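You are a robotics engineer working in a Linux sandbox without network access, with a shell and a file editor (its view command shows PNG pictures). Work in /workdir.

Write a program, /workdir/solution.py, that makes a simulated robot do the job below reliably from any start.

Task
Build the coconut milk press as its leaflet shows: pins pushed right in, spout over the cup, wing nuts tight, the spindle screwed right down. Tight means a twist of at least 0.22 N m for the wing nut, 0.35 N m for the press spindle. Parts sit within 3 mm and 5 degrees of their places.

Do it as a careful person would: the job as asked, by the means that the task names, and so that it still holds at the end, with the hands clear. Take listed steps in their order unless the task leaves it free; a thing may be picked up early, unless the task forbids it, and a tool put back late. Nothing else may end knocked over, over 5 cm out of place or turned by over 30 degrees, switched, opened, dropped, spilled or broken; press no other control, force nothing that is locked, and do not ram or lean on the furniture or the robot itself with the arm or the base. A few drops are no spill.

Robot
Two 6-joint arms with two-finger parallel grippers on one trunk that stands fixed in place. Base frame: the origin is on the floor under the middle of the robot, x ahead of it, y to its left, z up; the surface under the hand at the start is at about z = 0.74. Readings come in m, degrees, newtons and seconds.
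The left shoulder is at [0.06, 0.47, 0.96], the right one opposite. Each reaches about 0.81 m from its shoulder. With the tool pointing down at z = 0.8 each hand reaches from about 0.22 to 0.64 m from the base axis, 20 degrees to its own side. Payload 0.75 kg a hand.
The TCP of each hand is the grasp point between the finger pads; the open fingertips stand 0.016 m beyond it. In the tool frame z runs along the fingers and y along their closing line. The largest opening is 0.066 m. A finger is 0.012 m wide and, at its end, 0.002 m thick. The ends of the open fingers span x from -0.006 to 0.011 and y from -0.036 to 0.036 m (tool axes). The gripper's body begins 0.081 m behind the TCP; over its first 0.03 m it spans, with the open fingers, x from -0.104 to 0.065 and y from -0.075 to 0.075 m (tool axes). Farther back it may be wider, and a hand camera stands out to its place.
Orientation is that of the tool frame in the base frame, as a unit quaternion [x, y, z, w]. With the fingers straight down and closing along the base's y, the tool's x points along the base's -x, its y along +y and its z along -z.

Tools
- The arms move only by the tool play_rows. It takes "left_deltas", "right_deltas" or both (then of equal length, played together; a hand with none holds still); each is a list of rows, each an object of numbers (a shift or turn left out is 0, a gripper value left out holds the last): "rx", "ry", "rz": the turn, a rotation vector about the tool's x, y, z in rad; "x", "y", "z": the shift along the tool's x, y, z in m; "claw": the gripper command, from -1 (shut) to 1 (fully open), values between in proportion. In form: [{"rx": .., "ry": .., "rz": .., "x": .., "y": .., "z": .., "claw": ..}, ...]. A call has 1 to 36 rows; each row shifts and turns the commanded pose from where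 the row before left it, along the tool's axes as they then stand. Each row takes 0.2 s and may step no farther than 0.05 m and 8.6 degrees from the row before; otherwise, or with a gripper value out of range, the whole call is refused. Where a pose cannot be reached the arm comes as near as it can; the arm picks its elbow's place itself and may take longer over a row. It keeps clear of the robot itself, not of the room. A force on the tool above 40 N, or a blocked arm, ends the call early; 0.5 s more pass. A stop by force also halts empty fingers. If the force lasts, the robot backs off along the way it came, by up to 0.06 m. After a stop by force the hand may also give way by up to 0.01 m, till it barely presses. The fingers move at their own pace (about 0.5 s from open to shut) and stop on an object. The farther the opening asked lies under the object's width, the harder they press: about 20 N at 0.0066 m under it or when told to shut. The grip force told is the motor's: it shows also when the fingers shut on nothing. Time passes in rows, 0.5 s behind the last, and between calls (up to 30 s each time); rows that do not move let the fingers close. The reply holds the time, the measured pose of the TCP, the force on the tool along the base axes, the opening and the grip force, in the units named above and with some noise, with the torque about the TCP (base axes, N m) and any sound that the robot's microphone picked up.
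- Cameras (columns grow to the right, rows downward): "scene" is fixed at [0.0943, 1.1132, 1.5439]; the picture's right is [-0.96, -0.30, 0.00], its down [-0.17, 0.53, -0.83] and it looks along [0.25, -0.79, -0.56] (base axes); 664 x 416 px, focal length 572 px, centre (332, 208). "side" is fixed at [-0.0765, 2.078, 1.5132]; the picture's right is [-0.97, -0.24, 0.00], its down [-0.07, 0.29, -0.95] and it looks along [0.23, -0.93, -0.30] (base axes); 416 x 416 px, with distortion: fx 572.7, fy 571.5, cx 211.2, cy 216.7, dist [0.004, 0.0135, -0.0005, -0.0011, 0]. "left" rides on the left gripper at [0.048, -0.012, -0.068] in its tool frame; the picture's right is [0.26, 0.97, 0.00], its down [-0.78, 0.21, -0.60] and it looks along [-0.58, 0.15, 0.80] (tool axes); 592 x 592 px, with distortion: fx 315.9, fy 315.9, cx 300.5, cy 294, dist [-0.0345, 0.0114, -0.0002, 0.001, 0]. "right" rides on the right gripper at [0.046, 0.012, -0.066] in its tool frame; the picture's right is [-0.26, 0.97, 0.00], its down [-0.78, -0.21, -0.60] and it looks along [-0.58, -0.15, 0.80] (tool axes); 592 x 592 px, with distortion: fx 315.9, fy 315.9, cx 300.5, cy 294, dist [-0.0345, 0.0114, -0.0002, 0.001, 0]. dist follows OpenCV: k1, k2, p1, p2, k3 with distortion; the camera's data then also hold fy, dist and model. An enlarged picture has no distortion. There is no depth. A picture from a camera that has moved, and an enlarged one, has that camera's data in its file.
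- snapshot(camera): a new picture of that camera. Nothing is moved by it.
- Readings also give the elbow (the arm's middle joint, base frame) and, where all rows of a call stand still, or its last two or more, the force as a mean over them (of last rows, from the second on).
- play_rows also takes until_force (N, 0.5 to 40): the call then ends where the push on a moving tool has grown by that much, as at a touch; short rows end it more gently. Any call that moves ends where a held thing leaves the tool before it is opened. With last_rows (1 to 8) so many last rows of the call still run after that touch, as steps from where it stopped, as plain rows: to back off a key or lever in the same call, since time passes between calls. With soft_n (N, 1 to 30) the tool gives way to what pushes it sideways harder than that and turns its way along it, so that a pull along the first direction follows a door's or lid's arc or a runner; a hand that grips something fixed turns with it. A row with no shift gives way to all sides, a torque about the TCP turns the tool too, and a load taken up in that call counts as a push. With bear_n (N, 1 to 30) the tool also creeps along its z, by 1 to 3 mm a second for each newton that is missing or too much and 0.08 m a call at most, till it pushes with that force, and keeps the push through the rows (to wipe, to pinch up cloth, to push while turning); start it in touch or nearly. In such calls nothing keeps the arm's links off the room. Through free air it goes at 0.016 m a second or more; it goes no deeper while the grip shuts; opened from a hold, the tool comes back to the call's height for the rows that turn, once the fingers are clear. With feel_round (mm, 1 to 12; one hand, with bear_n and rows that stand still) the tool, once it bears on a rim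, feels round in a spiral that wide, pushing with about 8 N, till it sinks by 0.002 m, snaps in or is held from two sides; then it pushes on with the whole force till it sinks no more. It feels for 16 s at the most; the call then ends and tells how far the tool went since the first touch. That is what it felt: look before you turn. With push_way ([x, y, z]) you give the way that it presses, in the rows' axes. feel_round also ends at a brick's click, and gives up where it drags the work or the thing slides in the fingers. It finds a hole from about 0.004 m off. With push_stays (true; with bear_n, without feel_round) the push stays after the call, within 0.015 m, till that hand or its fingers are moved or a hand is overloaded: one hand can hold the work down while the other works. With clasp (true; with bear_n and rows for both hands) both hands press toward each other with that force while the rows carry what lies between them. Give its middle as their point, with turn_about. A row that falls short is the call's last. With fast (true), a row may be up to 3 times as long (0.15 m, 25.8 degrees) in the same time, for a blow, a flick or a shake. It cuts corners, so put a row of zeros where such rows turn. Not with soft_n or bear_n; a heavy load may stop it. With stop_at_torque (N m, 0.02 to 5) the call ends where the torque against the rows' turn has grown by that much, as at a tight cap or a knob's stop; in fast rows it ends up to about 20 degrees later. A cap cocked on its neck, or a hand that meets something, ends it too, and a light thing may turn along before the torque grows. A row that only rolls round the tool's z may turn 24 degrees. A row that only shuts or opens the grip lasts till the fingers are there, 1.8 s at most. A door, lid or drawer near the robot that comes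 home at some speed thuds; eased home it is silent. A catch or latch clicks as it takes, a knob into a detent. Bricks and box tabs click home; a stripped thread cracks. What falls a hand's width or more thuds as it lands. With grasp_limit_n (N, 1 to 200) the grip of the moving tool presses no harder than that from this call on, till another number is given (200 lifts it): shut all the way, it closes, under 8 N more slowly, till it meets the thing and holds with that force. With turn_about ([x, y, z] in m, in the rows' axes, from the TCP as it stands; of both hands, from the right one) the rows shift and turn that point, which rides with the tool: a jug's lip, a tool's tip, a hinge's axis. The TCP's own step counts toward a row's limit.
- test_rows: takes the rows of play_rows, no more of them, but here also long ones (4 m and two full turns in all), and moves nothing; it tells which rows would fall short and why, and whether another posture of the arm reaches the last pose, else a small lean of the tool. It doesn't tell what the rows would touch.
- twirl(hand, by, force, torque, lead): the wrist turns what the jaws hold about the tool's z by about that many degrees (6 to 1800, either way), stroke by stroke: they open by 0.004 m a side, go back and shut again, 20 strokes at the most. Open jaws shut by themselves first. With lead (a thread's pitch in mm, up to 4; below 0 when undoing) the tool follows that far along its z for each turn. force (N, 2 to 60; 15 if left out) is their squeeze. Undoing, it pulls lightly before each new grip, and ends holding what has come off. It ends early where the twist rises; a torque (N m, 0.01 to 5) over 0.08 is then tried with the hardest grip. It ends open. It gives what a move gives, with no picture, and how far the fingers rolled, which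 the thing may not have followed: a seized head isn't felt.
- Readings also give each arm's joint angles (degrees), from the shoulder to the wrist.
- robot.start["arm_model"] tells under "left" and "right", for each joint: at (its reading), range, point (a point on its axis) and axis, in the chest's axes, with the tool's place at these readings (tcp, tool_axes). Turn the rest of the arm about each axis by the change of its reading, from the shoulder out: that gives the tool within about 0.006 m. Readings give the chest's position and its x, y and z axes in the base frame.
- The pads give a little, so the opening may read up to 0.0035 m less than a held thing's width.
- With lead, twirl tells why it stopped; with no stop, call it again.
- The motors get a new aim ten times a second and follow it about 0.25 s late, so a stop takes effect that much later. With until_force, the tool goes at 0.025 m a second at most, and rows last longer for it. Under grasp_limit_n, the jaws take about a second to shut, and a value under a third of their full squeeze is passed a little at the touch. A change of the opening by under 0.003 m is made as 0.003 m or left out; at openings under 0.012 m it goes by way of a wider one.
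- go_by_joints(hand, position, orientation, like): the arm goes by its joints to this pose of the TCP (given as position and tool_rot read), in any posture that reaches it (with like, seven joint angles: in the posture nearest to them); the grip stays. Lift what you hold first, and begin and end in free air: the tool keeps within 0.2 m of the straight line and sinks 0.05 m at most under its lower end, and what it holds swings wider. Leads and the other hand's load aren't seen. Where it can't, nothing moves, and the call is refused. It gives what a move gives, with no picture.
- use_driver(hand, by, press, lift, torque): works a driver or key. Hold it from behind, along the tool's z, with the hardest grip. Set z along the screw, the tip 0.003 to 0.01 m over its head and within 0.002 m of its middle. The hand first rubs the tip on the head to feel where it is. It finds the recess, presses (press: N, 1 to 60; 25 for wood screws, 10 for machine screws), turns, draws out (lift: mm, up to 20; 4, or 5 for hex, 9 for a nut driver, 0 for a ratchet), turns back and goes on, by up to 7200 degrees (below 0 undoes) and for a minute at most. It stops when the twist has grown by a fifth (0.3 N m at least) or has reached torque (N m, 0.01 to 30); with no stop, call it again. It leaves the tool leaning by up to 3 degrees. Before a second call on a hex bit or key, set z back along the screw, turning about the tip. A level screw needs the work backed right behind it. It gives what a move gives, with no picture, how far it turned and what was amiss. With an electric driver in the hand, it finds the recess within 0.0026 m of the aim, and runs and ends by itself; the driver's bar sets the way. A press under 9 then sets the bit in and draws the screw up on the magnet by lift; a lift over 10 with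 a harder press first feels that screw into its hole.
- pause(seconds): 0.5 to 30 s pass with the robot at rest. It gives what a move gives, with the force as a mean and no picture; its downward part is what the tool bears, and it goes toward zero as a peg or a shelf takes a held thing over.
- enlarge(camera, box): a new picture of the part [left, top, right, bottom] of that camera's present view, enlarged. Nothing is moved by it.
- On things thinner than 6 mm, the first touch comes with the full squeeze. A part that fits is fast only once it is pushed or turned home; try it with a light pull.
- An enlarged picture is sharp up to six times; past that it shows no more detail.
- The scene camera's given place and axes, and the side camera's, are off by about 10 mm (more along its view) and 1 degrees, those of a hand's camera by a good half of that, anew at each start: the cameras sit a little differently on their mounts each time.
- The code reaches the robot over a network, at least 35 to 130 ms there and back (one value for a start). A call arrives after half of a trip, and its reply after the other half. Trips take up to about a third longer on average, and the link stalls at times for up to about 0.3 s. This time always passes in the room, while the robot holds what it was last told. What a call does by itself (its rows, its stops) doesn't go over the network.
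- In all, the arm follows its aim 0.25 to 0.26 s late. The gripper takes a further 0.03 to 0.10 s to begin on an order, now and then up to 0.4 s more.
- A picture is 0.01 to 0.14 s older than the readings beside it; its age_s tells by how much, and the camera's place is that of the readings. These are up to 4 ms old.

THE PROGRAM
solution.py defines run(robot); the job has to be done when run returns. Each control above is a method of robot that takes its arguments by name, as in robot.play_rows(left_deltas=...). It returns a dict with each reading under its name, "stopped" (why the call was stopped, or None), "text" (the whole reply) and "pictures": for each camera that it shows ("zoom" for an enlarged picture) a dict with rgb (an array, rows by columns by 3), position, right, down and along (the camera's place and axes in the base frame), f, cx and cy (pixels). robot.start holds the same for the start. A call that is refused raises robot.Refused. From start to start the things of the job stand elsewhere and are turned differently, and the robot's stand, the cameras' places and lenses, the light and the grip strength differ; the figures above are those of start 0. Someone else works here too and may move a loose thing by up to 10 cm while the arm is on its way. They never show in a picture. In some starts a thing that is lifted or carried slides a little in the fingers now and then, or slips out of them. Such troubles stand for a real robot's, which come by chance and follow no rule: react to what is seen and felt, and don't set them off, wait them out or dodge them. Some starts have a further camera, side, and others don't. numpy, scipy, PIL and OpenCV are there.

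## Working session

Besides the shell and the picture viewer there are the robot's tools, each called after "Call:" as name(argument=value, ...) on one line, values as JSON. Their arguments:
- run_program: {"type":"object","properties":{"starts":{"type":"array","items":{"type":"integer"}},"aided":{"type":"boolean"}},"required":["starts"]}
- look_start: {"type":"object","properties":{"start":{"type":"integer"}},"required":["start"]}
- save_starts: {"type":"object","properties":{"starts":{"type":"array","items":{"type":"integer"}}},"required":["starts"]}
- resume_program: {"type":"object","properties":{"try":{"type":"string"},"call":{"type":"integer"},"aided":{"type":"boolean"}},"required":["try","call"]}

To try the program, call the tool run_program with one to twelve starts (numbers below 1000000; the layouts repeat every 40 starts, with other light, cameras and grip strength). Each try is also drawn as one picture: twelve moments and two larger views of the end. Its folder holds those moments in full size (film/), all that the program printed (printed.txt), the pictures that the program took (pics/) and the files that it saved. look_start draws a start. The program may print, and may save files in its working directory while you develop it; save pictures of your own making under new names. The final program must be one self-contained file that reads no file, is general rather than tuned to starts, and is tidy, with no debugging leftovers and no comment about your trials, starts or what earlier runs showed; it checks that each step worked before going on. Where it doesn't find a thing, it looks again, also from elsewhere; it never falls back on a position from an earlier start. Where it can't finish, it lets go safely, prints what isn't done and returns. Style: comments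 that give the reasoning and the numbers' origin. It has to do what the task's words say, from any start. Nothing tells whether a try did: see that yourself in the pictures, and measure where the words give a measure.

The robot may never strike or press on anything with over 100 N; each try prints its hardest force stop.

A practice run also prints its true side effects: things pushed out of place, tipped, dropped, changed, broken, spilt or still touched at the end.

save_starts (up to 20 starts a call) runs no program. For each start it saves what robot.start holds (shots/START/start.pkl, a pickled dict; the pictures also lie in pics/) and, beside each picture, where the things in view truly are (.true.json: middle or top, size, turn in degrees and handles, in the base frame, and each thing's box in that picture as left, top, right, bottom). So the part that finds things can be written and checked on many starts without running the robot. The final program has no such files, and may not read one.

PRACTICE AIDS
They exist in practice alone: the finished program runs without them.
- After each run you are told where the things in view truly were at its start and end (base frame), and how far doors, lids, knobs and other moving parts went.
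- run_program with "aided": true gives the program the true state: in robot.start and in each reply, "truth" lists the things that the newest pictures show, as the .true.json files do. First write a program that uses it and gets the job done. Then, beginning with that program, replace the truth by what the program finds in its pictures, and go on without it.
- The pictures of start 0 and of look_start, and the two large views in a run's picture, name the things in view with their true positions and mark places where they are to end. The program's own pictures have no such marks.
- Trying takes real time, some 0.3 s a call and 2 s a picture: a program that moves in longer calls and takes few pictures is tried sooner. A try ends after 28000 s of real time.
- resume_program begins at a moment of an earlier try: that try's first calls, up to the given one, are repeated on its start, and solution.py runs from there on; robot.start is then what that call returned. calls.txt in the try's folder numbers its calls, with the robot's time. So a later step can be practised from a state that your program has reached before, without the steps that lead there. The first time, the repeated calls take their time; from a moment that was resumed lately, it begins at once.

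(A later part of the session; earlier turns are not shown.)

```bash
cd /workdir; wc -l src/*.py dev/*.py; cat src/00_head.py src/10_shape.py src/30_parts.py
```

```text
   152 src/00_head.py
   138 src/10_shape.py
   221 src/20_fit.py
   230 src/30_parts.py
   275 src/40_arm.py
   130 src/45_things.py
   121 src/50_rig.py
   233 src/55_eyes.py
   256 src/60_find.py
   143 src/70_plan.py
   216 src/75_hands.py
    92 src/80_tow.py
   102 src/90_job.py
    22 dev/c1.py
    26 dev/c2.py
    10 dev/dd.py
     0 dev/dry.py
     4 dev/ed.py
    11 dev/f1.py
    11 dev/f2.py
    19 dev/fr.py
    21 dev/fr2.py
    12 dev/fr3.py
     8 dev/fr4.py
    94 dev/k0.py
    12 dev/load.py
    22 dev/m_base.py
    16 dev/m_base2.py
    15 dev/m_base3.py
    14 dev/m_base4.py
    66 dev/m_fing.py
    15 dev/m_fing2.py
    79 dev/m_parts.py
    32 dev/meas.py
    31 dev/mock.py
    27 dev/p1.py
    33 dev/p2.py
    15 dev/q1.py
    34 dev/q2.py
     8 dev/q3.py
    16 dev/q4.py
     6 dev/sv.py
    83 dev/tap.py
  3071 total
"""Build the coconut milk press with two soft-jointed arms and their hand cameras."""
import contextlib
import functools
import itertools
import time

import cv2
import numpy as np
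from scipy.linalg import block_diag
from scipy.spatial import ConvexHull
from scipy.spatial.distance import cdist

DEG = np.pi / 180
MM = 1e-3
X, Y, Z = np.eye(3)
HANDS = ("left", "right")


# ---------------------------------------------------------------- geometry
# A pose is a 4 x 4 matrix. A small change of a pose is six numbers: a shift and a rotation
# vector, both along the axes of the frame that the pose is given in.

norm = np.linalg.norm


def unit(v):
    v = np.asarray(v, float)
    return v / np.maximum(norm(v, axis=-1, keepdims=True), 1e-12)


def cross(a, b):
    """Cross product along the last axis; several times quicker than numpy's on small arrays."""
    a, b = np.asarray(a, float), np.asarray(b, float)
    return a[..., [1, 2, 0]] * b[..., [2, 0, 1]] - a[..., [2, 0, 1]] * b[..., [1, 2, 0]]


def rot(v):
    """Matrix of a rotation vector."""
    return cv2.Rodrigues(np.array(v, float))[0]


def rotvec(R):
    """Rotation vector of a matrix."""
    v = np.array([R[2, 1] - R[1, 2], R[0, 2] - R[2, 0], R[1, 0] - R[0, 1]]) / 2
    s, c = norm(v), (np.trace(R[:3, :3]) - 1) / 2
    if c < -0.99:
        return cv2.Rodrigues(np.array(R[:3, :3]))[0].ravel()
    return v * (np.arctan2(s, c) / s) if s > 1e-12 else v


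def pose(R=None, p=(0, 0, 0)):
    T = np.eye(4)
    if R is not None:
        T[:3, :3] = R
    T[:3, 3] = p
    return T


def shift(x=0.0, y=0.0, z=0.0):
    return pose(None, (x, y, z))


def turn(axis, angle):
    return pose(rot(np.asarray(axis, float) * angle))


def inv(T):
    return pose(T[:3, :3].T, -T[:3, :3].T @ T[:3, 3])


def around(T, point, v):
    """One pose or many, turned by the rotation vector v about a point."""
    return pose(rot(v), point - rot(v) @ point) @ T


def carry(T, points):
    """Points taken out of the frame T."""
    return np.asarray(points, float) @ T[:3, :3].T + T[:3, 3]


def placed(T, balls):
    """Balls (x, y, z, radius) taken out of one frame T or many."""
    centres = balls[:, :3] @ np.swapaxes(T[..., :3, :3], -1, -2) + T[..., None, :3, 3]
    return np.concatenate([centres, np.broadcast_to(balls[:, 3:], centres.shape[:-1] + (1,))], -1)


def moved(T, by):
    """One pose or many, shifted along the outer axes."""
    T = np.array(T)
    T[..., :3, 3] += by
    return T


def nudged(T, change, about=None):
    """T after a small change whose rotation is about a point (T's origin if none is given)."""
    about = T[:3, 3] if about is None else about
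    R = rot(change[3:])
    return pose(R @ T[:3, :3], about + R @ (T[:3, 3] - about) + change[:3])


def change(A, B, point=(0, 0, 0)):
    """The small change that takes A to B, told at a point of the moving body."""
    return np.r_[carry(B, point) - carry(A, point), rotvec(B[:3, :3] @ A[:3, :3].T)]


def between(A, B, t):
    return nudged(A, change(A, B) * t)


def angle(a, b):
    return float(np.arctan2(norm(cross(a, b)), np.dot(a, b)))


def swing(a, b):
    """The shortest rotation that takes direction a to direction b."""
    return rot(unit(cross(a, b)) * angle(a, b))


def heading(v):
    return float(np.arctan2(v[1], v[0]))


def wrap(a, period=2 * np.pi):
    return (a + period / 2) % period - period / 2


def level(a):
    """The level unit vector with this heading."""
    return np.array([np.cos(a), np.sin(a), 0.0])


def frame(z, y, p=(0, 0, 0)):
    """The pose with this z axis whose y axis lies as near as it can to the given one."""
    z = unit(z)
    x = unit(cross(y, z))
    return pose(np.column_stack([x, cross(z, x), z]), p)


def spread(shift_mm, turn_deg):
    """Covariance of a pose from standard deviations, one for all axes or one for each."""
    return np.diag(np.r_[np.ones(3) * shift_mm * MM, np.ones(3) * turn_deg * DEG] ** 2)


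def lever(arm):
    """The matrix that tells a small change at a point so far from where it was told."""
    return np.block([[np.eye(3), cross(np.eye(3), arm).T], [np.zeros((3, 3)), np.eye(3)]])


def turned(cov, R):
    """A pose covariance taken out of the axes R."""
    M = np.kron(np.eye(2), R[:3, :3])
    return M @ cov @ M.T


# ---------------------------------------------------------------- shapes

class Shape:
    """A rigid thing, built in mm from convex blocks and round pieces (which may be bored).

    The solids tell what hides what and what would collide. The samples are points on the edges
    that a camera can see; one with a radius stands for the outline of a round piece or a rounded
    edge, which lies that far beside the sample, square to the line of sight.
    """

    def __init__(self, step=3.0):
        self.step = step
        self.blocks, self.rounds, self.samples, self.corners, self.paint = [], [], [], [], []

    def line(self, a, b, F=np.eye(4), radius=0.0, blur=0.0):
        """A straight edge. blur (mm) is how loosely the picture's edge is tied to it."""
        a, b = carry(F, a), carry(F, b)
        n = max(1, round(norm(b - a) / self.step))
        for t in (np.arange(n) + 0.5) / n:
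            self.samples.append([*(a + (b - a) * t), *unit(b - a), radius, blur])

    def outline(self, a, b, radius, F=np.eye(4), blur=0.0):
        for side in (1, -1):
            self.line(a, b, F, side * radius, blur)

    def circle(self, r, z, F=np.eye(4), blur=0.0, arc=(0, 360)):
        span = (arc[1] - arc[0]) * DEG
        n = max(8, round(r * span / self.step))
        for a in arc[0] * DEG + (np.arange(n) + 0.5) / n * span:
            self.samples.append([*carry(F, r * level(a) + z * Z), *(F[:3, :3] @ level(a + np.pi / 2)), 0, blur])

    def loop(self, polygon, z, F=np.eye(4), blur=0.0):
        for a, b in zip(polygon, np.roll(polygon, -1, 0)):
            self.line([*a, z], [*b, z], F, blur=blur)

    def hull(self, points, F=np.eye(4)):
        """A convex solid that has no edges of its own."""
        points = carry(F, points)
        self.blocks.append(np.unique(ConvexHull(points).equations.round(7), axis=0))
        self.corners += list(points)

    def prism(self, polygon, z0, z1, F=np.eye(4), edges="tbs", blur=0.0):
        """edges names those that show: top, bottom, sides."""
        self.hull([[*p, z] for p in polygon for z in (z0, z1)], F)
        for letter, z in (("b", z0), ("t", z1)):
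            if letter in edges:
                self.loop(polygon, z, F, blur)
        if "s" in edges:
            for p in polygon:
                self.line([*p, z0], [*p, z1], F, blur=blur)

    def round(self, r, z0, z1, F=np.eye(4), bore=0.0, edges="tbs", blur=0.0):
        """edges: top, bottom, sides, and T, B for the bore's top and bottom."""
        self.rounds.append([*carry(F, z0 * Z), *F[:3, 2], z1 - z0, r, bore])
        self.corners += [carry(F, r * level(a) + z * Z) for a in np.arange(16) * np.pi / 8 for z in (z0, z1)]
        for letter, radius, z in (("t", r, z1), ("b", r, z0), ("T", bore, z1), ("B", bore, z0)):
            if letter in edges:
                self.circle(radius, z, F, blur)
        if "s" in edges:
            self.outline(z0 * Z, z1 * Z, r, F, blur)

    def finish(self):
        """Pack everything into arrays, in metres."""
        s = np.array(self.samples).reshape(-1, 8)
        self.points, self.tangents, self.radii, self.blur = s[:, :3] * MM, s[:, 3:6], s[:, 6] * MM, s[:, 7] * MM
        faces = max([len(b) for b in self.blocks], default=1)
        self.planes = np.array([np.resize(b, (faces, 4)) for b in self.blocks]).reshape(-1, faces, 4) * [1, 1, 1, MM]
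        self.tubes = np.array(self.rounds).reshape(-1, 9) * [MM, MM, MM, 1, 1, 1, MM, MM, MM]
        self.corners = np.array(self.corners) * MM
        self.middle = (self.corners.min(0) + self.corners.max(0)) / 2
        self.size = norm(self.corners - self.middle, axis=1).max()
        return self

    def gap(self, points):
        """Distance of points from the solids, below zero inside; too small rather than too big."""
        best = np.full(len(points), np.inf)
        for planes in self.planes:
            best = np.minimum(best, (planes[:, :3] @ points.T + planes[:, 3:]).max(0))
        for t in self.tubes:
            d = points - t[:3]
            z = d @ t[3:6]
            r = np.sqrt(np.maximum(np.einsum("ij,ij->i", d, d) - z * z, 0))
            across = np.maximum(r - t[7], t[8] - r) if t[8] else r - t[7]
            best = np.minimum(best, np.maximum(across, np.maximum(-z, z - t[6])))
        return best

    def hides(self, eye, points, grow=-0.15 * MM):
        """Which points are hidden from the eye. The solids are shrunk a little by default, so
        that they don't hide their own edges."""
        rays = points - eye
        hidden = np.zeros(len(points), bool)
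        with np.errstate(all="ignore"):
            if len(self.planes):
                start = (self.planes[..., :3] @ eye + self.planes[..., 3] - grow)[..., None]
                rate = self.planes[..., :3] @ rays.T
                t = -start / rate
                enter = np.where(rate < 0, t, 0).max(1)
                leave = np.where(rate >= 0, t, 1).min(1)
                hidden |= (np.minimum(leave, 1) > np.maximum(enter, 0)).any(0)
            if len(self.tubes):
                d, axis = eye - self.tubes[:, :3], self.tubes[:, 3:6]
                length, r, bore = self.tubes[:, 6:].T[..., None]
                z, rate = (d * axis).sum(1, keepdims=True), axis @ rays.T
                a = (rays * rays).sum(1) - rate ** 2
                b = d @ rays.T - z * rate
                c = (d * d).sum(1, keepdims=True) - z * z
                t0, t1 = (-grow - z) / rate, (length + grow - z) / rate
                half = np.sqrt(b * b - a * (c - (r + grow) ** 2))
                enter = np.maximum(np.maximum(np.minimum(t0, t1), (-b - half) / a), 0)
                leave = np.minimum(np.minimum(np.maximum(t0, t1), (-b + half) / a), 1)
                half = np.sqrt(b * b - a * (c - (bore - grow) ** 2))
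                through = (bore > 0) & ((-b - half) / a <= enter) & ((-b + half) / a >= leave)
                hidden |= ((leave > enter) & ~through).any(0)
        return hidden

    def edges_from(self, eye):
        """The samples as seen from the eye, and which of them the shape itself leaves in view."""
        sight = eye - self.points
        sight -= self.tangents * (sight * self.tangents).sum(1, keepdims=True)
        far = np.maximum(norm(sight, axis=1, keepdims=True), 1e-6)
        r = self.radii[:, None]
        k = np.clip(r / far, -1, 1)
        points = self.points + r * (np.sqrt(1 - k * k) * cross(self.tangents, sight) + k * sight) / far
        return points, ~self.hides(eye, points)


def rectangle(x0, x1, y0, y1):
    return np.array([[x0, y0], [x1, y0], [x1, y1], [x0, y1]], float)


def square(half):
    return rectangle(-half, half, -half, half)


ALONG_X = turn(Y, np.pi / 2)     # frames whose z runs along the part's x or y
ALONG_Y = turn(X, -np.pi / 2)


# ---------------------------------------------------------------- the kit and the hand
# All sizes are in mm, measured by fitting these shapes to enlarged pictures of the real things.
# Each part's z points up in the finished press. The press's x points from the cup to the
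# pedestal, on whose axis its origin lies.

TABLE = 0.74          # height of the table, from the job's description
BOARD = 8 * MM        # thickness of the two boards that the parts are laid out on
PLATE, CUP_X, RECESS_Z, PAN_FLOOR = 12, -94, 47.3, 13
POST_Y, SOCKET_X, SOCKET_TOP, PIN_Z, SHOULDER_Z = 80, 16.3, 47.1, 28.2, 138


def base_shape():
    s = Shape(3)
    s.prism(rectangle(-129.3, 65.3, -101.3, 101.3), 0.7, PLATE - 0.7, edges="")
    corners = rectangle(-127.5, 63.5, -99.5, 99.5)  # axes of the plate's rounded edges
    for a, b in zip(corners, np.roll(corners, -1, 0)):
        for z in (2.5, PLATE - 2.5):
            s.outline([*a, z], [*b, z], 2.5, blur=0.2)
    s.round(52, PLATE, RECESS_Z, edges="b", blur=0.3)
    s.round(52, RECESS_Z, 56, bore=30.5, edges="tTB")
    s.outline(PLATE * Z, 56 * Z, 52)
    s.round(32, PLATE, 16, shift(CUP_X), bore=29, edges="tT")
    for y in (POST_Y, -POST_Y):
        F = shift(0, y)
        s.prism(square(14.5), PLATE, SOCKET_TOP, F, edges="t")
        s.loop(square(10.3), SOCKET_TOP, F)
        s.prism(rectangle(-SOCKET_X, 20, -14.4, 14.4), PLATE, 41.2, F, edges="bs")
        for x in (-SOCKET_X, 20):
            s.line([x, -14.4, 41.2], [x, 14.4, 41.2], F)
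        s.circle(3.4, -SOCKET_X, shift(0, y, PIN_Z) @ ALONG_X)
    return s.finish()


def board_shape(holders):
    s = Shape(3)
    s.prism(rectangle(-150, 150, -125, 125), 0, 8, blur=0.3)
    if holders:
        for y in (85, 25):
            s.prism(square(15), 8, 24, shift(100, y))
            s.loop(square(10), 24, shift(100, y))
        s.round(18, 8, 50, shift(85, -60), bore=8.9, edges="tbsT")
    return s.finish()


def cup_shape():
    s = Shape(2)
    s.round(25, 0, 4, edges="b", blur=0.2)
    s.round(26, 4, 37, bore=25.3, edges="")
    s.round(27, 37, 38, bore=25.45, edges="tT")
    s.circle(23.55, 4)
    for z in range(1, 37, 3):  # the wall widens toward the rim
        s.outline(z * Z, (z + 3) * Z, 25 + 2 * (z + 1) / 38)
    return s.finish()


def pan_shape():
    s = Shape(3)
    s.round(30, 0, 9, edges="b", blur=0.3)
    s.round(60, 9, PAN_FLOOR, edges="")
    s.round(60, PAN_FLOOR, 30, bore=57, edges="")
    s.outline(9 * Z, 30 * Z, 60)
    for r, z in ((60, 30), (57, 30), (57, PAN_FLOOR), (60, 9)):
        s.circle(r, z, arc=(-167, 167))
    for side in (1, -1):  # the spout's two walls
        s.prism(rectangle(-86, -61, side * 8.3, side * 10.8), 9, 26.8, edges="")
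        for y, z in ((10.8, 26.8), (8.3, 26.8), (8.3, PAN_FLOOR), (10.8, 9)):
            s.line([-86, side * y, z], [-61, side * y, z])
        s.line([-86, side * 10.8, 9], [-86, side * 10.8, 26.8])
    s.line([-86, -8.3, PAN_FLOOR], [-86, 8.3, PAN_FLOOR])
    for a in (45, 135, 225, 315):  # the lugs that centre the basket
        s.prism(rectangle(43.6, 50.2, -4.2, 4.2), PAN_FLOOR, 19.5, turn(Z, a * DEG), edges="tb", blur=0.4)
    return s.finish()


def basket_shape():
    s = Shape(2.5)
    s.round(42.5, 0, 65, bore=40.6, edges="tTBbs")
    return s.finish()


def plunger_shape():
    s = Shape(2)
    s.round(39, 0, 7.2, edges="tbs")
    s.round(11, 7.2, 72.7)
    s.circle(10, 74)
    return s.finish()


def post_shape():
    s = Shape(2)
    s.prism(square(6), 0, 3, edges="")
    s.prism(square(8), 3, SHOULDER_Z)
    s.loop(square(8), 25.5)
    s.round(3.9, SHOULDER_Z, 164.8, edges="bs")
    s.circle(3, 166)
    for x in (8, -8):
        s.circle(3.5, x, shift(0, 0, PIN_Z - PLATE) @ ALONG_X, blur=0.4)
    return s.finish()


def pin_shape():
    """The pin's z runs from its eight-sided head to its tip."""
    s = Shape(1)
    s.prism([7.75 * level((k + 0.5) * np.pi / 4)[:2] for k in range(8)], -19.4, 0, blur=0.1)
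    s.round(3, 0, 28.2, edges="s")
    s.circle(1.45, 31.2)
    s.corners.append(31.2 * Z)
    return s.finish()


def leaflet_shape():
    """A folded card that stands like a roof; its x points away from the reader."""
    s = Shape(8)
    s.hull([[x, y, z] for y in (-210, 210) for x, z in ((-96, 0), (96, 0), (42, 265))])
    corners = np.array([[-96, -210, 0], [-96, 210, 0], [42, 210, 265], [42, -210, 265]])
    for a, b in zip(corners, np.roll(corners, -1, 0)):
        s.line(a, b, blur=1)
    return s.finish()


def crosshead_shape():
    s = Shape(2.5)
    s.prism(rectangle(-17, 17, -96, 96), 0, 16)
    s.round(16, 16, 26, bore=9.9, edges="tbsT")
    for y in (POST_Y, -POST_Y):
        s.circle(4.6, 16, shift(0, y))
    return s.finish()


def nut_shape():
    s = Shape(1)
    s.round(8.65, 0, 12.7, bore=4.17, edges="tbsTB")
    wing = np.array([[8.5, 4.6], [17.9, 11.1], [19.9, 20.2], [13.6, 21.9], [8.4, 14.4]])
    for side in (1, -1):
        s.prism(wing * [side, 1], -1.87, 1.87, turn(X, np.pi / 2), edges="tb", blur=0.15)
    return s.finish()


def spindle_shape():
    s = Shape(1.5)
    s.round(7.9, 2, 40.4, edges="s", blur=0.3)
    s.circle(5.4, 0)
    s.corners.append(np.zeros(3))
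    s.round(12, 40.4, 86)
    bar = shift(0, 0, 77.1) @ ALONG_Y
    s.round(5, -30.7, 30.7, bar, edges="s")
    for F in (bar, bar @ turn(X, np.pi)):
        s.round(7.9, 32.2, 52.5, F, edges="sb")
        s.circle(5.9, 54.5, F, blur=0.3)
    return s.finish()


def finger_section(depth, width):
    """A finger's x range and y range (mm, tool axes) at this depth behind its tip."""
    inner = width / 2 + 0.1 * depth
    return -1.3 - 0.361 * depth, 8.95 + 0.188 * depth, inner, width / 2 + min(0.9 + 0.478 * depth, 25)


TIP = 16  # the fingertips' z in the tool frame, from the robot's description


@functools.cache
def fingers_shape(width):
    """Both fingers at an opening in whole mm, with the edges that show in their own camera."""
    s = Shape(1.5)
    for side in (1, -1):
        def corner(i, j, depth):
            section = finger_section(depth, width)
            return [section[i], side * section[j], TIP - depth]

        def window(slope, depth):  # the three-cornered hole, on the inner face
            return [2.5 + slope * (depth - 17.5), side * finger_section(depth, width)[2], TIP - depth]

        for depths in ((0, 50), (50, 82)):
            s.hull([corner(i, j, d) for i in (0, 1) for j in (2, 3) for d in depths])
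        s.round(10.7, width / 2 + 6, width / 2 + 25, shift(17, 0, -54) @ turn(X, -side * np.pi / 2), edges="")
        for i, j, depth in ((1, 3, 42), (0, 2, 60), (1, 2, 42), (0, 3, 50)):
            s.line(corner(i, j, 0), corner(i, j, depth))
        s.line(corner(0, 2, 0), corner(1, 2, 0))
        for slope, depth in ((0.19, 42), (-0.361, 60)):
            s.line(window(slope, 17.5), window(slope, depth))
    return s.finish()


def body_shape():
    """The gripper behind its fingers, and the wrist: rail, motor, camera, spare camera's case."""
    s = Shape()
    for x0, x1, y, z0, z1 in ((-25, 25, 75, -105, -81), (-32, 32, 32, -215, -81), (25, 68, 26, -100, -64),
                              (-104, -30, 25, -152, -102)):
        s.prism(rectangle(x0, x1, -y, y), z0, z1, edges="")
    return s.finish()


@functools.cache
def hand_balls(width):
    """Balls (x, y, z, radius; m) that fill the hand at an opening in whole mm."""
    balls = []
    for depth in (1, 3.5, 6.5, 10, 14, 19, 25, 32, 41, 52, 66, 80):
        x0, x1, inner, outer = finger_section(depth, width)
        r = (outer - inner) / 2
        for x in np.linspace(x0 + r, x1 - r + 7 * (depth > 60), 4 if depth < 12 else 3):
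            balls += [[x, side * (inner + r), TIP - depth, r] for side in (1, -1)]
    balls += [[x, y, -94, 15] for x in (-12, 12) for y in np.linspace(-63, 63, 7)]
    balls += [[0, 0, z, 36] for z in (-120, -145, -170, -200)]
    balls += [[54, y, -80, 17] for y in (-12, 12)] + [[35, 0, -95, 13]]
    balls += [[-78, 0, -127, 31], [-48, 0, -130, 24]]
    return np.array(balls) * MM


def part_balls(shape, most=110):
    """Balls that stand for a carried part."""
    balls = np.column_stack([shape.points, np.abs(shape.radii)])
    balls = np.unique(balls.round(4), axis=0)
    chosen, far = [0], norm(balls - balls[0], axis=1)
    while len(chosen) < most and far.max() > 2 * MM:
        chosen.append(far.argmax())
        far = np.minimum(far, norm(balls - balls[chosen[-1]], axis=1))
    return balls[chosen]


def box_shape(x0, x1, y0, y1, z0, z1):
    s = Shape()
    s.prism(rectangle(x0, x1, y0, y1), z0, z1, edges="")
    return s.finish()


BODY = body_shape()
LINK = box_shape(-30, 30, -35, 35, 0, 300)
```

```bash
cd /workdir; cat src/40_arm.py src/45_things.py
```

```text
# ---------------------------------------------------------------- the arms
# Lengths and limits are those of robot.start["arm_model"]; its third joint is locked.

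UPPER, ELBOW_SET, FORE, HAND = np.hypot(0.3, 0.06), np.arctan2(0.06, 0.3), 0.3, 0.1997
LOWEST = np.array([-175, -104, 2, -175, -105, -175]) * DEG
HIGHEST = np.array([175, 70, 178, 175, 126, 175]) * DEG
WIDEST = 0.066
# Friction, from hysteresis loops of these arms: degrees by which each joint trails its command,
# the same for each N m of its load, and degrees by which it hangs low for each N m.
LAG = np.array([0.23, 0.0, 0.0, 0.06, 0.06, 0.1])
LAG_BY_LOAD = np.array([0, 0.1, 0.105, 0, 0, 0])
DROOP = np.array([0, 0.165, 0.15, 0.5, 0.5, 0])
STIFFNESS = np.array([75, 265, 227, 32, 45, 10])  # N m / rad


def spin(a, i, j):
    """Rotation matrices that turn axis i toward axis j by the angles a."""
    R = np.zeros(np.shape(a) + (3, 3))
    R[..., 3 - i - j, 3 - i - j] = 1
    R[..., i, i] = R[..., j, j] = np.cos(a)
    R[..., j, i] = np.sin(a)
    R[..., i, j] = -R[..., j, i]
    return R


class Chain:
    """An arm at the joint angles q (one set or many): tool pose T, joint axes and points on them."""

    def __init__(self, shoulder, q):
        q = np.moveaxis(np.asarray(q, float), -1, 0)
        waist = spin(q[0], 0, 1)
        fore = waist @ spin(q[1] + q[2], 2, 0)
        rolled = fore @ spin(q[3], 0, 1)
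        R = rolled @ spin(q[4], 2, 0) @ spin(q[5], 0, 1)
        self.elbow = shoulder + UPPER * (waist @ spin(q[1] + ELBOW_SET, 2, 0))[..., 2]
        self.wrist = self.elbow + FORE * fore[..., 2]
        self.T = np.zeros(R.shape[:-2] + (4, 4))
        self.T[..., :3, :3], self.T[..., :3, 3], self.T[..., 3, 3] = R, self.wrist + HAND * R[..., 2], 1
        self.axes = np.stack([waist[..., 2], waist[..., 1], waist[..., 1], fore[..., 2], rolled[..., 1], R[..., 2]], -2)
        self.shoulder = shoulder + 0 * self.elbow
        self.points = np.stack([self.shoulder] * 2 + [self.elbow] + [self.wrist] * 3, -2)

    def jacobian(self, point):
        return np.vstack([cross(self.axes, point - self.points).T, self.axes.T])

    def load(self):
        """Gravity's torque on each joint (N m), from rough masses; it only scales fitted terms."""
        masses = ((0.8, (self.shoulder + self.elbow) / 2, 2), (0.75, (self.elbow + self.wrist) / 2, 4),
                  (0.85, self.wrist + 0.075 * self.axes[..., 5, :], 6))
        return sum(9.81 * m * (cross(c[..., None, :] - self.points, -Z) * self.axes).sum(-1) * (np.arange(6) < n)
                   for m, c, n in masses)

    def balls(self):
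        """Balls that fill the upper arm and the forearm."""
        t = np.linspace(0, 1, 7)[:, None]
        links = [a[..., None, :] * (1 - t) + b[..., None, :] * t
                 for a, b in ((self.shoulder, self.elbow), (self.elbow, self.wrist))]
        centres = np.concatenate([links[0][..., 3:6, :], links[1]], -2)
        return np.concatenate([centres, np.full(centres.shape[:-1] + (1,), 0.042)], -1)


def joints_for(shoulder, T):
    """Joint angles for tool poses, NaN out of reach. The wrist is always bent the same way, so that
    no move has to pass through a straight wrist."""
    w = T[..., :3, 3] - HAND * T[..., :3, 2] - shoulder
    with np.errstate(invalid="ignore"):
        bend = np.arccos(((w * w).sum(-1) - UPPER ** 2 - FORE ** 2) / (2 * UPPER * FORE))
    waist = np.arctan2(w[..., 1], w[..., 0])
    lean = (np.arctan2(np.hypot(w[..., 0], w[..., 1]), w[..., 2])
            - np.arctan2(FORE * np.sin(bend), UPPER + FORE * np.cos(bend)))
    M = np.swapaxes(spin(waist, 0, 1) @ spin(lean + bend, 2, 0), -1, -2) @ T[..., :3, :3]
    return np.stack([waist, lean - ELBOW_SET, bend + ELBOW_SET, np.arctan2(M[..., 1, 2], M[..., 0, 2]),
                     np.arccos(np.clip(M[..., 2, 2], -1, 1)), np.arctan2(M[..., 2, 1], -M[..., 2, 0])], -1)


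def strain(q):
    """How awkward a posture is: 0 when easy, infinite when out of bounds. Near a stretched elbow
    or a straight wrist a small move of the tool takes a large one of the joints."""
    def nearing(room, hard, soft):
        with np.errstate(invalid="ignore"):
            return np.where(room > hard * DEG, np.clip((soft * DEG - room) / ((soft - hard) * DEG), 0, 1) ** 2, np.inf)

    # Seen from the wrist, the case on the gripper's back stands 47 degrees off the tool's axis.
    case_to_forearm = np.arccos(-0.731 * np.sin(q[..., 4]) * np.cos(q[..., 5]) - 0.682 * np.cos(q[..., 4]))
    return (nearing(np.minimum(q - LOWEST, HIGHEST - q).min(-1), 3, 16) + 2 * nearing(q[..., 2] - ELBOW_SET, 14, 50)
            + 2 * nearing(q[..., 4], 8, 32) + nearing(case_to_forearm, 36, 50))


def told_place(picture):
    """A camera's pose as the robot tells it."""
    axes = np.column_stack([picture[k] for k in ("right", "down", "along")])
    return pose(rot(cv2.Rodrigues(axes)[0]), picture["position"])


class Trouble(Exception):
    """A step went wrong; the text says what was seen or felt."""


class Arm:
    """One arm: what its motors read, where it truly is, and how to get it somewhere exactly.

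    Callers deal in true poses. The motors' readings q differ from the true joint angles by
    offsets and sag, which are calibrated from pictures. The command (aim) in turn has to lead the
    readings by each joint's friction, and by a remainder (trim) that is learnt along the way.
    """

    def __init__(self, rig, name):
        self.rig, self.name = rig, name
        self.side = 1 if name == "left" else -1
        self.shoulder = np.array([0.06, 0.47 * self.side, 0.96])
        self.offsets, self.sag = np.zeros(6), np.zeros(6)
        self.trim, self.sense = np.zeros(6), np.zeros(6)
        self.held, self.adrift = None, True
        start = rig.robot.start
        self.read(start)
        self.aim = self.q.copy()
        self.lens = start["pictures"][name]
        self.told_mount = self.mount = self.first_mount = inv(self.T) @ told_place(self.lens)

    def read(self, reply):
        a = np.array(reply[f"{self.name}_joint angles"])[[0, 1, 3, 4, 5, 6]] * DEG
        q = a * [-self.side, 1, 1, -self.side, 1, -self.side]
        # The angles come rounded to 0.1 degrees; the position is finer and makes up for that.
        chain = Chain(self.shoulder, q)
        J = chain.jacobian(chain.T[:3, 3])[:3]
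        self.q = q + J.T @ np.linalg.solve(J @ J.T + 0.01 * np.eye(3), reply[f"{self.name}_position"] - chain.T[:3, 3])
        self.force = np.array(reply.get(f"{self.name}_mean force", reply[f"{self.name}_contact_force"]))
        self.moment = np.array(reply[f"{self.name}_moment"])
        self.width = reply[f"{self.name}_grip_width"]

    def errors(self, q):
        return self.offsets + self.sag * Chain(self.shoulder, q).load()

    def chain(self, q=None):
        q = self.q if q is None else q
        return Chain(self.shoulder, q + self.errors(q))

    @property
    def T(self):
        return self.chain().T

    @property
    def opening(self):
        """The grip's width in whole mm."""
        return int(np.clip(round(self.width / MM), 0, WIDEST / MM))

    def posture(self, T, rough=False):
        """Readings that would put the tool at these true poses."""
        q = joints_for(self.shoulder, np.asarray(T))
        return q - (self.offsets if rough else self.errors(q - self.offsets))

    def balls(self, q=None, opening=None):
        """Balls that fill the arm, the hand and what it holds, in one posture or many."""
        chain = self.chain(q)
        balls = [chain.balls(), placed(chain.T, hand_balls(self.opening if opening is None else opening))]
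        if self.held:
            balls.append(placed(chain.T @ self.held.local, self.held.kind.balls))
        return np.concatenate(balls, -2)

    def blinds(self, q=None):
        """The solids of the arm, as they stand in a camera's way: the fingers first."""
        chain = self.chain(q)
        links = ((chain.shoulder, chain.elbow), (chain.elbow, chain.wrist))
        return ([(fingers_shape(self.opening), chain.T, 0.7 * MM), (BODY, chain.T, 0)]
                + [(LINK, frame(b - a, chain.axes[1], a), 0) for a, b in links])

    def rows(self, aims):
        """Rows through these commands, split where a step is too long for one row."""
        rows = []
        for aim in aims:
            for n in range(1, 200):
                T = Chain(self.shoulder, np.linspace(self.aim, aim, n + 1)).T
                steps = [np.r_[D[:3, 3], rotvec(D)] for D in (inv(a) @ b for a, b in zip(T, T[1:]))]
                if all(norm(s[:3]) < 0.049 and norm(s[3:]) < 8.5 * DEG for s in steps):
                    break
            rows += [dict(zip(("x", "y", "z", "rx", "ry", "rz"), map(float, s))) for s in steps]
            self.aim = aim
        return rows

    def play(self, rows, **options):
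        for i in range(0, len(rows), 36):
            reply = self.rig.call("play_rows", **{f"{self.name}_deltas": rows[i:i + 36]}, **options)
            if reply["stopped"]:
                self.aim, self.sense, self.adrift = self.q.copy(), np.zeros(6), True
                raise Trouble(f"the {self.name} arm stopped: {reply['stopped']}")

    def take_aim(self):
        """In free air, tell the arm a command outright, so that its command is known again."""
        aim = self.lead(self.q[None])[0]
        T = Chain(self.shoulder, aim).T
        v = rotvec(T)
        self.rig.call("go_by_joints", hand=self.name, position=T[:3, 3].tolist(),
                      orientation=[*(unit(v) * np.sin(norm(v) / 2)).tolist(), float(np.cos(norm(v) / 2))])
        self.aim, self.adrift = aim, False

    def lead(self, path, share=0.8):
        """Commands that draw the joints along a path of readings. A little less than the whole
        friction is allowed for: falling short is easier to mend than overshooting."""
        load = Chain(self.shoulder, path).load()
        aims, before = [], self.q
        for q, lag, droop in zip(path, (LAG + LAG_BY_LOAD * np.abs(load)) * DEG, DROOP * load * DEG):
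            self.sense = np.clip(self.sense + (q - before) / (0.05 * DEG), -1, 1)
            aims.append(q + self.trim - droop + share * self.sense * lag)
            before = q
        return aims

    def paced(self, path, step):
        """Points on a finely given path of readings, at most so far apart, easing in and out."""
        if not np.isfinite(path).all() or (path < LOWEST).any() or (path > HIGHEST).any():
            raise Trouble(f"a move is out of the {self.name} arm's reach")
        T = Chain(self.shoulder, path).T
        turns = np.arccos(np.clip((np.einsum("nij,nij->n", T[1:, :3, :3], T[:-1, :3, :3]) - 1) / 2, -1, 1))
        effort = np.max([norm(np.diff(T[:, :3, 3], axis=0), axis=1) / step, turns / (7.5 * DEG),
                         np.abs(np.diff(path, axis=0)).max(1) / (12 * DEG)], 0)
        along = np.r_[0, np.cumsum(effort + 1e-9)]
        n = int(np.ceil(along[-1] + (along[-1] > 1.5)))
        pace = np.minimum(np.minimum(np.arange(n), np.arange(n)[::-1]) + 0.5, 1)
        marks = np.cumsum(pace) / pace.sum() * along[-1]
        return np.column_stack([np.interp(marks, along, q) for q in path.T])

    def run(self, *paths, step=0.035):
        """Go along finely given paths of readings, slowing down between them."""
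        self.play(self.rows(self.lead(np.vstack([self.paced(path, step) for path in paths]))))

    def line(self, T, step=0.02, about=(0, 0, 0)):
        """Move straight to a true pose; the tool's point 'about' keeps to the line."""
        A, B = self.T @ shift(*about), T @ shift(*about)
        way = change(A, B)
        n = int(norm(way[:3]) / 0.005 + norm(way[3:]) / (3 * DEG)) + 1
        poses = [nudged(A, way * k / n) @ shift(*-np.array(about)) for k in range(n + 1)]
        self.run(np.unwrap(self.posture(poses), axis=0), step=step)

    def trace(self, poses, **options):
        """One row for each of these true poses."""
        path = np.unwrap(self.posture(poses), axis=0)
        if not np.isfinite(path).all():
            raise Trouble(f"a move is out of the {self.name} arm's reach")
        self.play(self.rows(self.lead(path)), **options)

    def press(self, poses, forces, about=(0, 0, 0), **options):
        """One row for each of these true poses, with the tool's point 'about' pushing with a force.
        The joints differ tenfold in stiffness, so each is led by just what its share of the load bends it."""
        path = np.unwrap(self.posture(poses), axis=0)
        if not np.isfinite(path).all():
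            raise Trouble(f"a move is out of the {self.name} arm's reach")
        bends = [force @ self.chain(q).jacobian(carry(T, about))[:3] / STIFFNESS for q, T, force in zip(path, poses, forces)]
        self.play(self.rows(np.array(self.lead(path)) + bends), **options)

    def relax(self):
        """Take the push off what the tool is touching: command it to where it is."""
        self.sense = np.zeros(6)
        self.play(self.rows(self.lead(self.q[None])))

    def settle(self, T, about=(0, 0, 0), within=0.6 * MM, slack=None, tries=8):
        """In free air, creep on till the tool's point 'about' is where T puts it. An error along
        the direction 'slack' counts little. Gives the error that is left."""
        goal = self.posture(T)
        for k in range(tries + 1):
            miss = change(self.T, T, about)
            if slack is not None:
                miss[:3] -= 0.7 * slack * (miss[:3] @ slack)
            left = max(norm(miss[:3]), 0.05 * norm(miss[3:]))
            if left < within * (1 + k / tries) or k == tries or not np.isfinite(goal).all():
                return left
            error, sense = goal - self.q, self.sense
            self.trim += 0.6 * np.clip(error * (error * sense > 0), -DEG, DEG)
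            aim = self.lead(goal[None])[0]
            # The robot passes over very small changes of a command; a little roll makes it attend.
            roll = np.eye(6)[5] * 2 * DEG
            self.play(self.rows([aim + roll, aim - roll, aim]))

    def grip(self, width, **options):
        self.play([{"claw": float(np.clip(2 * width / WIDEST - 1, -1, 1))}], **options)


# ---------------------------------------------------------------- kinds of things, and things

PAD_X = 3.8  # the middle of a fingertip along the tool's x, mm


class Bite:
    """A way to hold a part: the tool's pose G in the part's frame, the point between the pads,
    the part's width there and the opening to come with (mm), and a penalty for weak holds."""

    def __init__(self, G, centre, width, opening, penalty):
        self.G, self.centre, self.width, self.opening, self.penalty = G, centre, width, opening, penalty


class Kind:
    """A sort of thing. It looks the same after each of so many turns about its z; weight is the
    height of its centre of mass (mm), squeeze the limit of the grip on it (N). One that 'stands'
    is upright unless it has fallen. The points 'paint' (mm) lie in its part of that colour. Bright
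    steel mirrors the table and shows only some of its edges: that share is its clarity."""

    def __init__(self, name, shape, turns=1, weight=0, count=1, stands=True, squeeze=200, colour=None, paint=(), clarity=1.0):
        self.name, self.shape, self.count, self.stands, self.squeeze = name, shape, count, stands, squeeze
        self.colour, self.paint, self.clarity = colour, np.array(paint) * MM, clarity
        self.weight = weight * MM * Z
        self.symmetries = np.array([turn(Z, 2 * np.pi * k / turns) for k in range(turns)])
        self.balls = part_balls(shape) if len(shape.points) else None
        self.bites = []

    def bite(self, centre, closing, width, depth, room=6, penalty=0.0):
        """Allow all directions of the fingers round a closing line that let them come straight in,
        with so much room at each side, till their tips are 'depth' past the centre."""
        centre, closing = np.array(centre) * MM, unit(closing)
        opening = int(min(width + 2 * room, WIDEST / MM))
        first = unit(cross(closing, X)) if abs(closing[2]) > 0.9 else -Z
        for a, side in itertools.product(np.arange(0, 360, 10) * DEG, (1, -1)):
            G = frame(rot(closing * a) @ first, side * closing, centre) @ shift(-PAD_X * MM, 0, (depth - TIP) * MM)
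            way_in = np.array([G @ shift(z=-back * MM) for back in (0, 6, 12, 20, 30)])
            coming = placed(way_in, hand_balls(opening)).reshape(-1, 4)
            shut = placed(G, hand_balls(int(np.ceil(width))))
            gaps = [(self.shape.gap(balls[:, :3]) - balls[:, 3]).min() for balls in (coming, shut)]
            lenses = self.shape.gap(carry(G, np.array([[47, y, -67] for y in (-12, 12)]) * MM)).min()
            if gaps[0] > 2.5 * MM and gaps[1] > -1.2 * MM and lenses > 32 * MM:  # nearer things blind the camera
                self.bites.append(Bite(G, centre, width, opening, penalty))
        return self

    def rests(self):
        """The poses in which it stays on a level top at z = 0, upright first if that is one."""
        hull, rests = ConvexHull(self.shape.corners), []
        for plane in sorted(hull.equations, key=lambda p: p[2]):
            down = plane[:3]
            foot = self.weight - (down @ self.weight + plane[3]) * down
            stands = (hull.equations @ [*foot, 1]).max() < 0.02 * MM
            if stands and all((self.symmetries[:, :3, :3] @ -R[2, :3] @ down).max() < np.cos(12 * DEG) for R in rests):
                R = swing(down, -Z) if down[2] < 0.999 else rot(np.pi * X)
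                rests.append(pose(R, -R @ foot))
        return rests


ROUND = 24  # a round part is tried at so many turns

BASE = Kind("base", base_shape())
for _a in np.arange(0, 360, 30) * DEG:
    BASE.bite(41.2 * level(_a) + 53 * Z, level(_a), 21.5, 3)
for _y in (POST_Y, -POST_Y):
    BASE.bite((1.85, _y, 34), X, 36.3, 7)
FRAME_BOARD = Kind("frame board", board_shape(True))
BASKET_BOARD = Kind("basket board", board_shape(False), 2)
LEAFLET = Kind("leaflet", leaflet_shape())
# The cup is thin plastic, so it gets less than half of the full squeeze.
CUP = Kind("cup", cup_shape(), ROUND, 15, squeeze=8).bite((0, 0, 26), Y, 53, 9)
PAN = Kind("pan", pan_shape(), 1, 12)
for _a in np.arange(-150, 151, 15) * DEG:
    PAN.bite(58.5 * level(_a) + 24 * Z, level(_a), 3, 7, room=5)
BASKET = Kind("basket", basket_shape(), ROUND, 32).bite((0, 41.5, 54), Y, 2, 10, room=8)
PLUNGER = Kind("plunger", plunger_shape(), ROUND, 20).bite((0, 0, 60), Y, 22, 10)
POST = Kind("post", post_shape(), 2, 75, 2, clarity=0.9)
for _closing in (X, Y):  # the lower the hold, the less a knock on the foot swings the post
    POST.bite((0, 0, 85), _closing, 16, 9).bite((0, 0, 115), _closing, 16, 9, penalty=0.4)
PIN = Kind("pin", pin_shape(), 8, -6, 2, False, colour="brass", paint=[(0, 0, z) for z in (-16, -12, -8, -4)])
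PIN.bite((0, 0, -13), Y, 14.3, 3)
CROSSHEAD = Kind("crosshead", crosshead_shape(), 2, 9, colour="red",
                 paint=[(x, y, 12) for x in (-8, 8) for y in (-90, -65, -40, 40, 65, 90)])
CROSSHEAD.bite((0, 0, 9), X, 34, 5)
NUT = Kind("wing nut", nut_shape(), 2, 9, 2, False, colour="brass",
           paint=[(s * x, s * y, z) for s in (1, -1) for x, y, z in ((14, 0, 15), (6.5, 0, 6), (0, 6.5, 6))])
NUT.bite((0, 0, 7), Y, 17.3, 4, room=5).bite((0, 0, 18), X, 39, 4)
SPINDLE = Kind("spindle", spindle_shape(), 2, 58, stands=False, clarity=0.78)
SPINDLE.bite((0, 0, 50), Y, 24, 6).bite((0, 0, 60), X, 24, 8)
FIXTURES = (FRAME_BOARD, BASKET_BOARD, LEAFLET)
PARTS = (PAN, CROSSHEAD, POST, BASKET, PLUNGER, CUP, SPINDLE, PIN, NUT)
# The level tops that parts can lie on: two corners and the height.
TOPS = {kind: (np.array([-0.15, -0.125]), np.array([0.15, 0.125]), BOARD) for kind in (FRAME_BOARD, BASKET_BOARD)}
TOPS[BASE] = np.array([-0.129, -0.101]), np.array([0.065, 0.101]), PLATE * MM
# Where parts may stand in the frame board's holders.
HOLDERS = {POST: [[shift(100 * MM, y * MM, BOARD)] for y in (85, 25)],
           SPINDLE: [[shift(85 * MM, -60 * MM, 9.6 * MM) @ turn(Z, a * DEG) for a in range(0, 180, 12)]]}


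class Thing:
    """A thing in the room. Its pose 'local' is relative to its anchor: the arm that holds it, the
    thing that it sits in, or none."""

    def __init__(self, kind, T):
        self.kind, self.shape, self.name = kind, kind.shape, kind.name
        self.anchor, self.local = None, T
        self.seat = None  # where it sits in the press, once that has been checked

    @property
    def T(self):
        return self.local if self.anchor is None else self.anchor.T @ self.local

    @T.setter
    def T(self, T):
        self.local = T if self.anchor is None else inv(self.anchor.T) @ T

    @property
    def middle(self):
        return carry(self.T, self.shape.middle)

    def attach(self, anchor):
        T = self.T
        self.anchor = anchor
        self.T = T


def obstacle(name, *box):
    """A box (mm, base frame) to keep out of."""
    return Thing(Kind(name, box_shape(*box)), np.eye(4))
```

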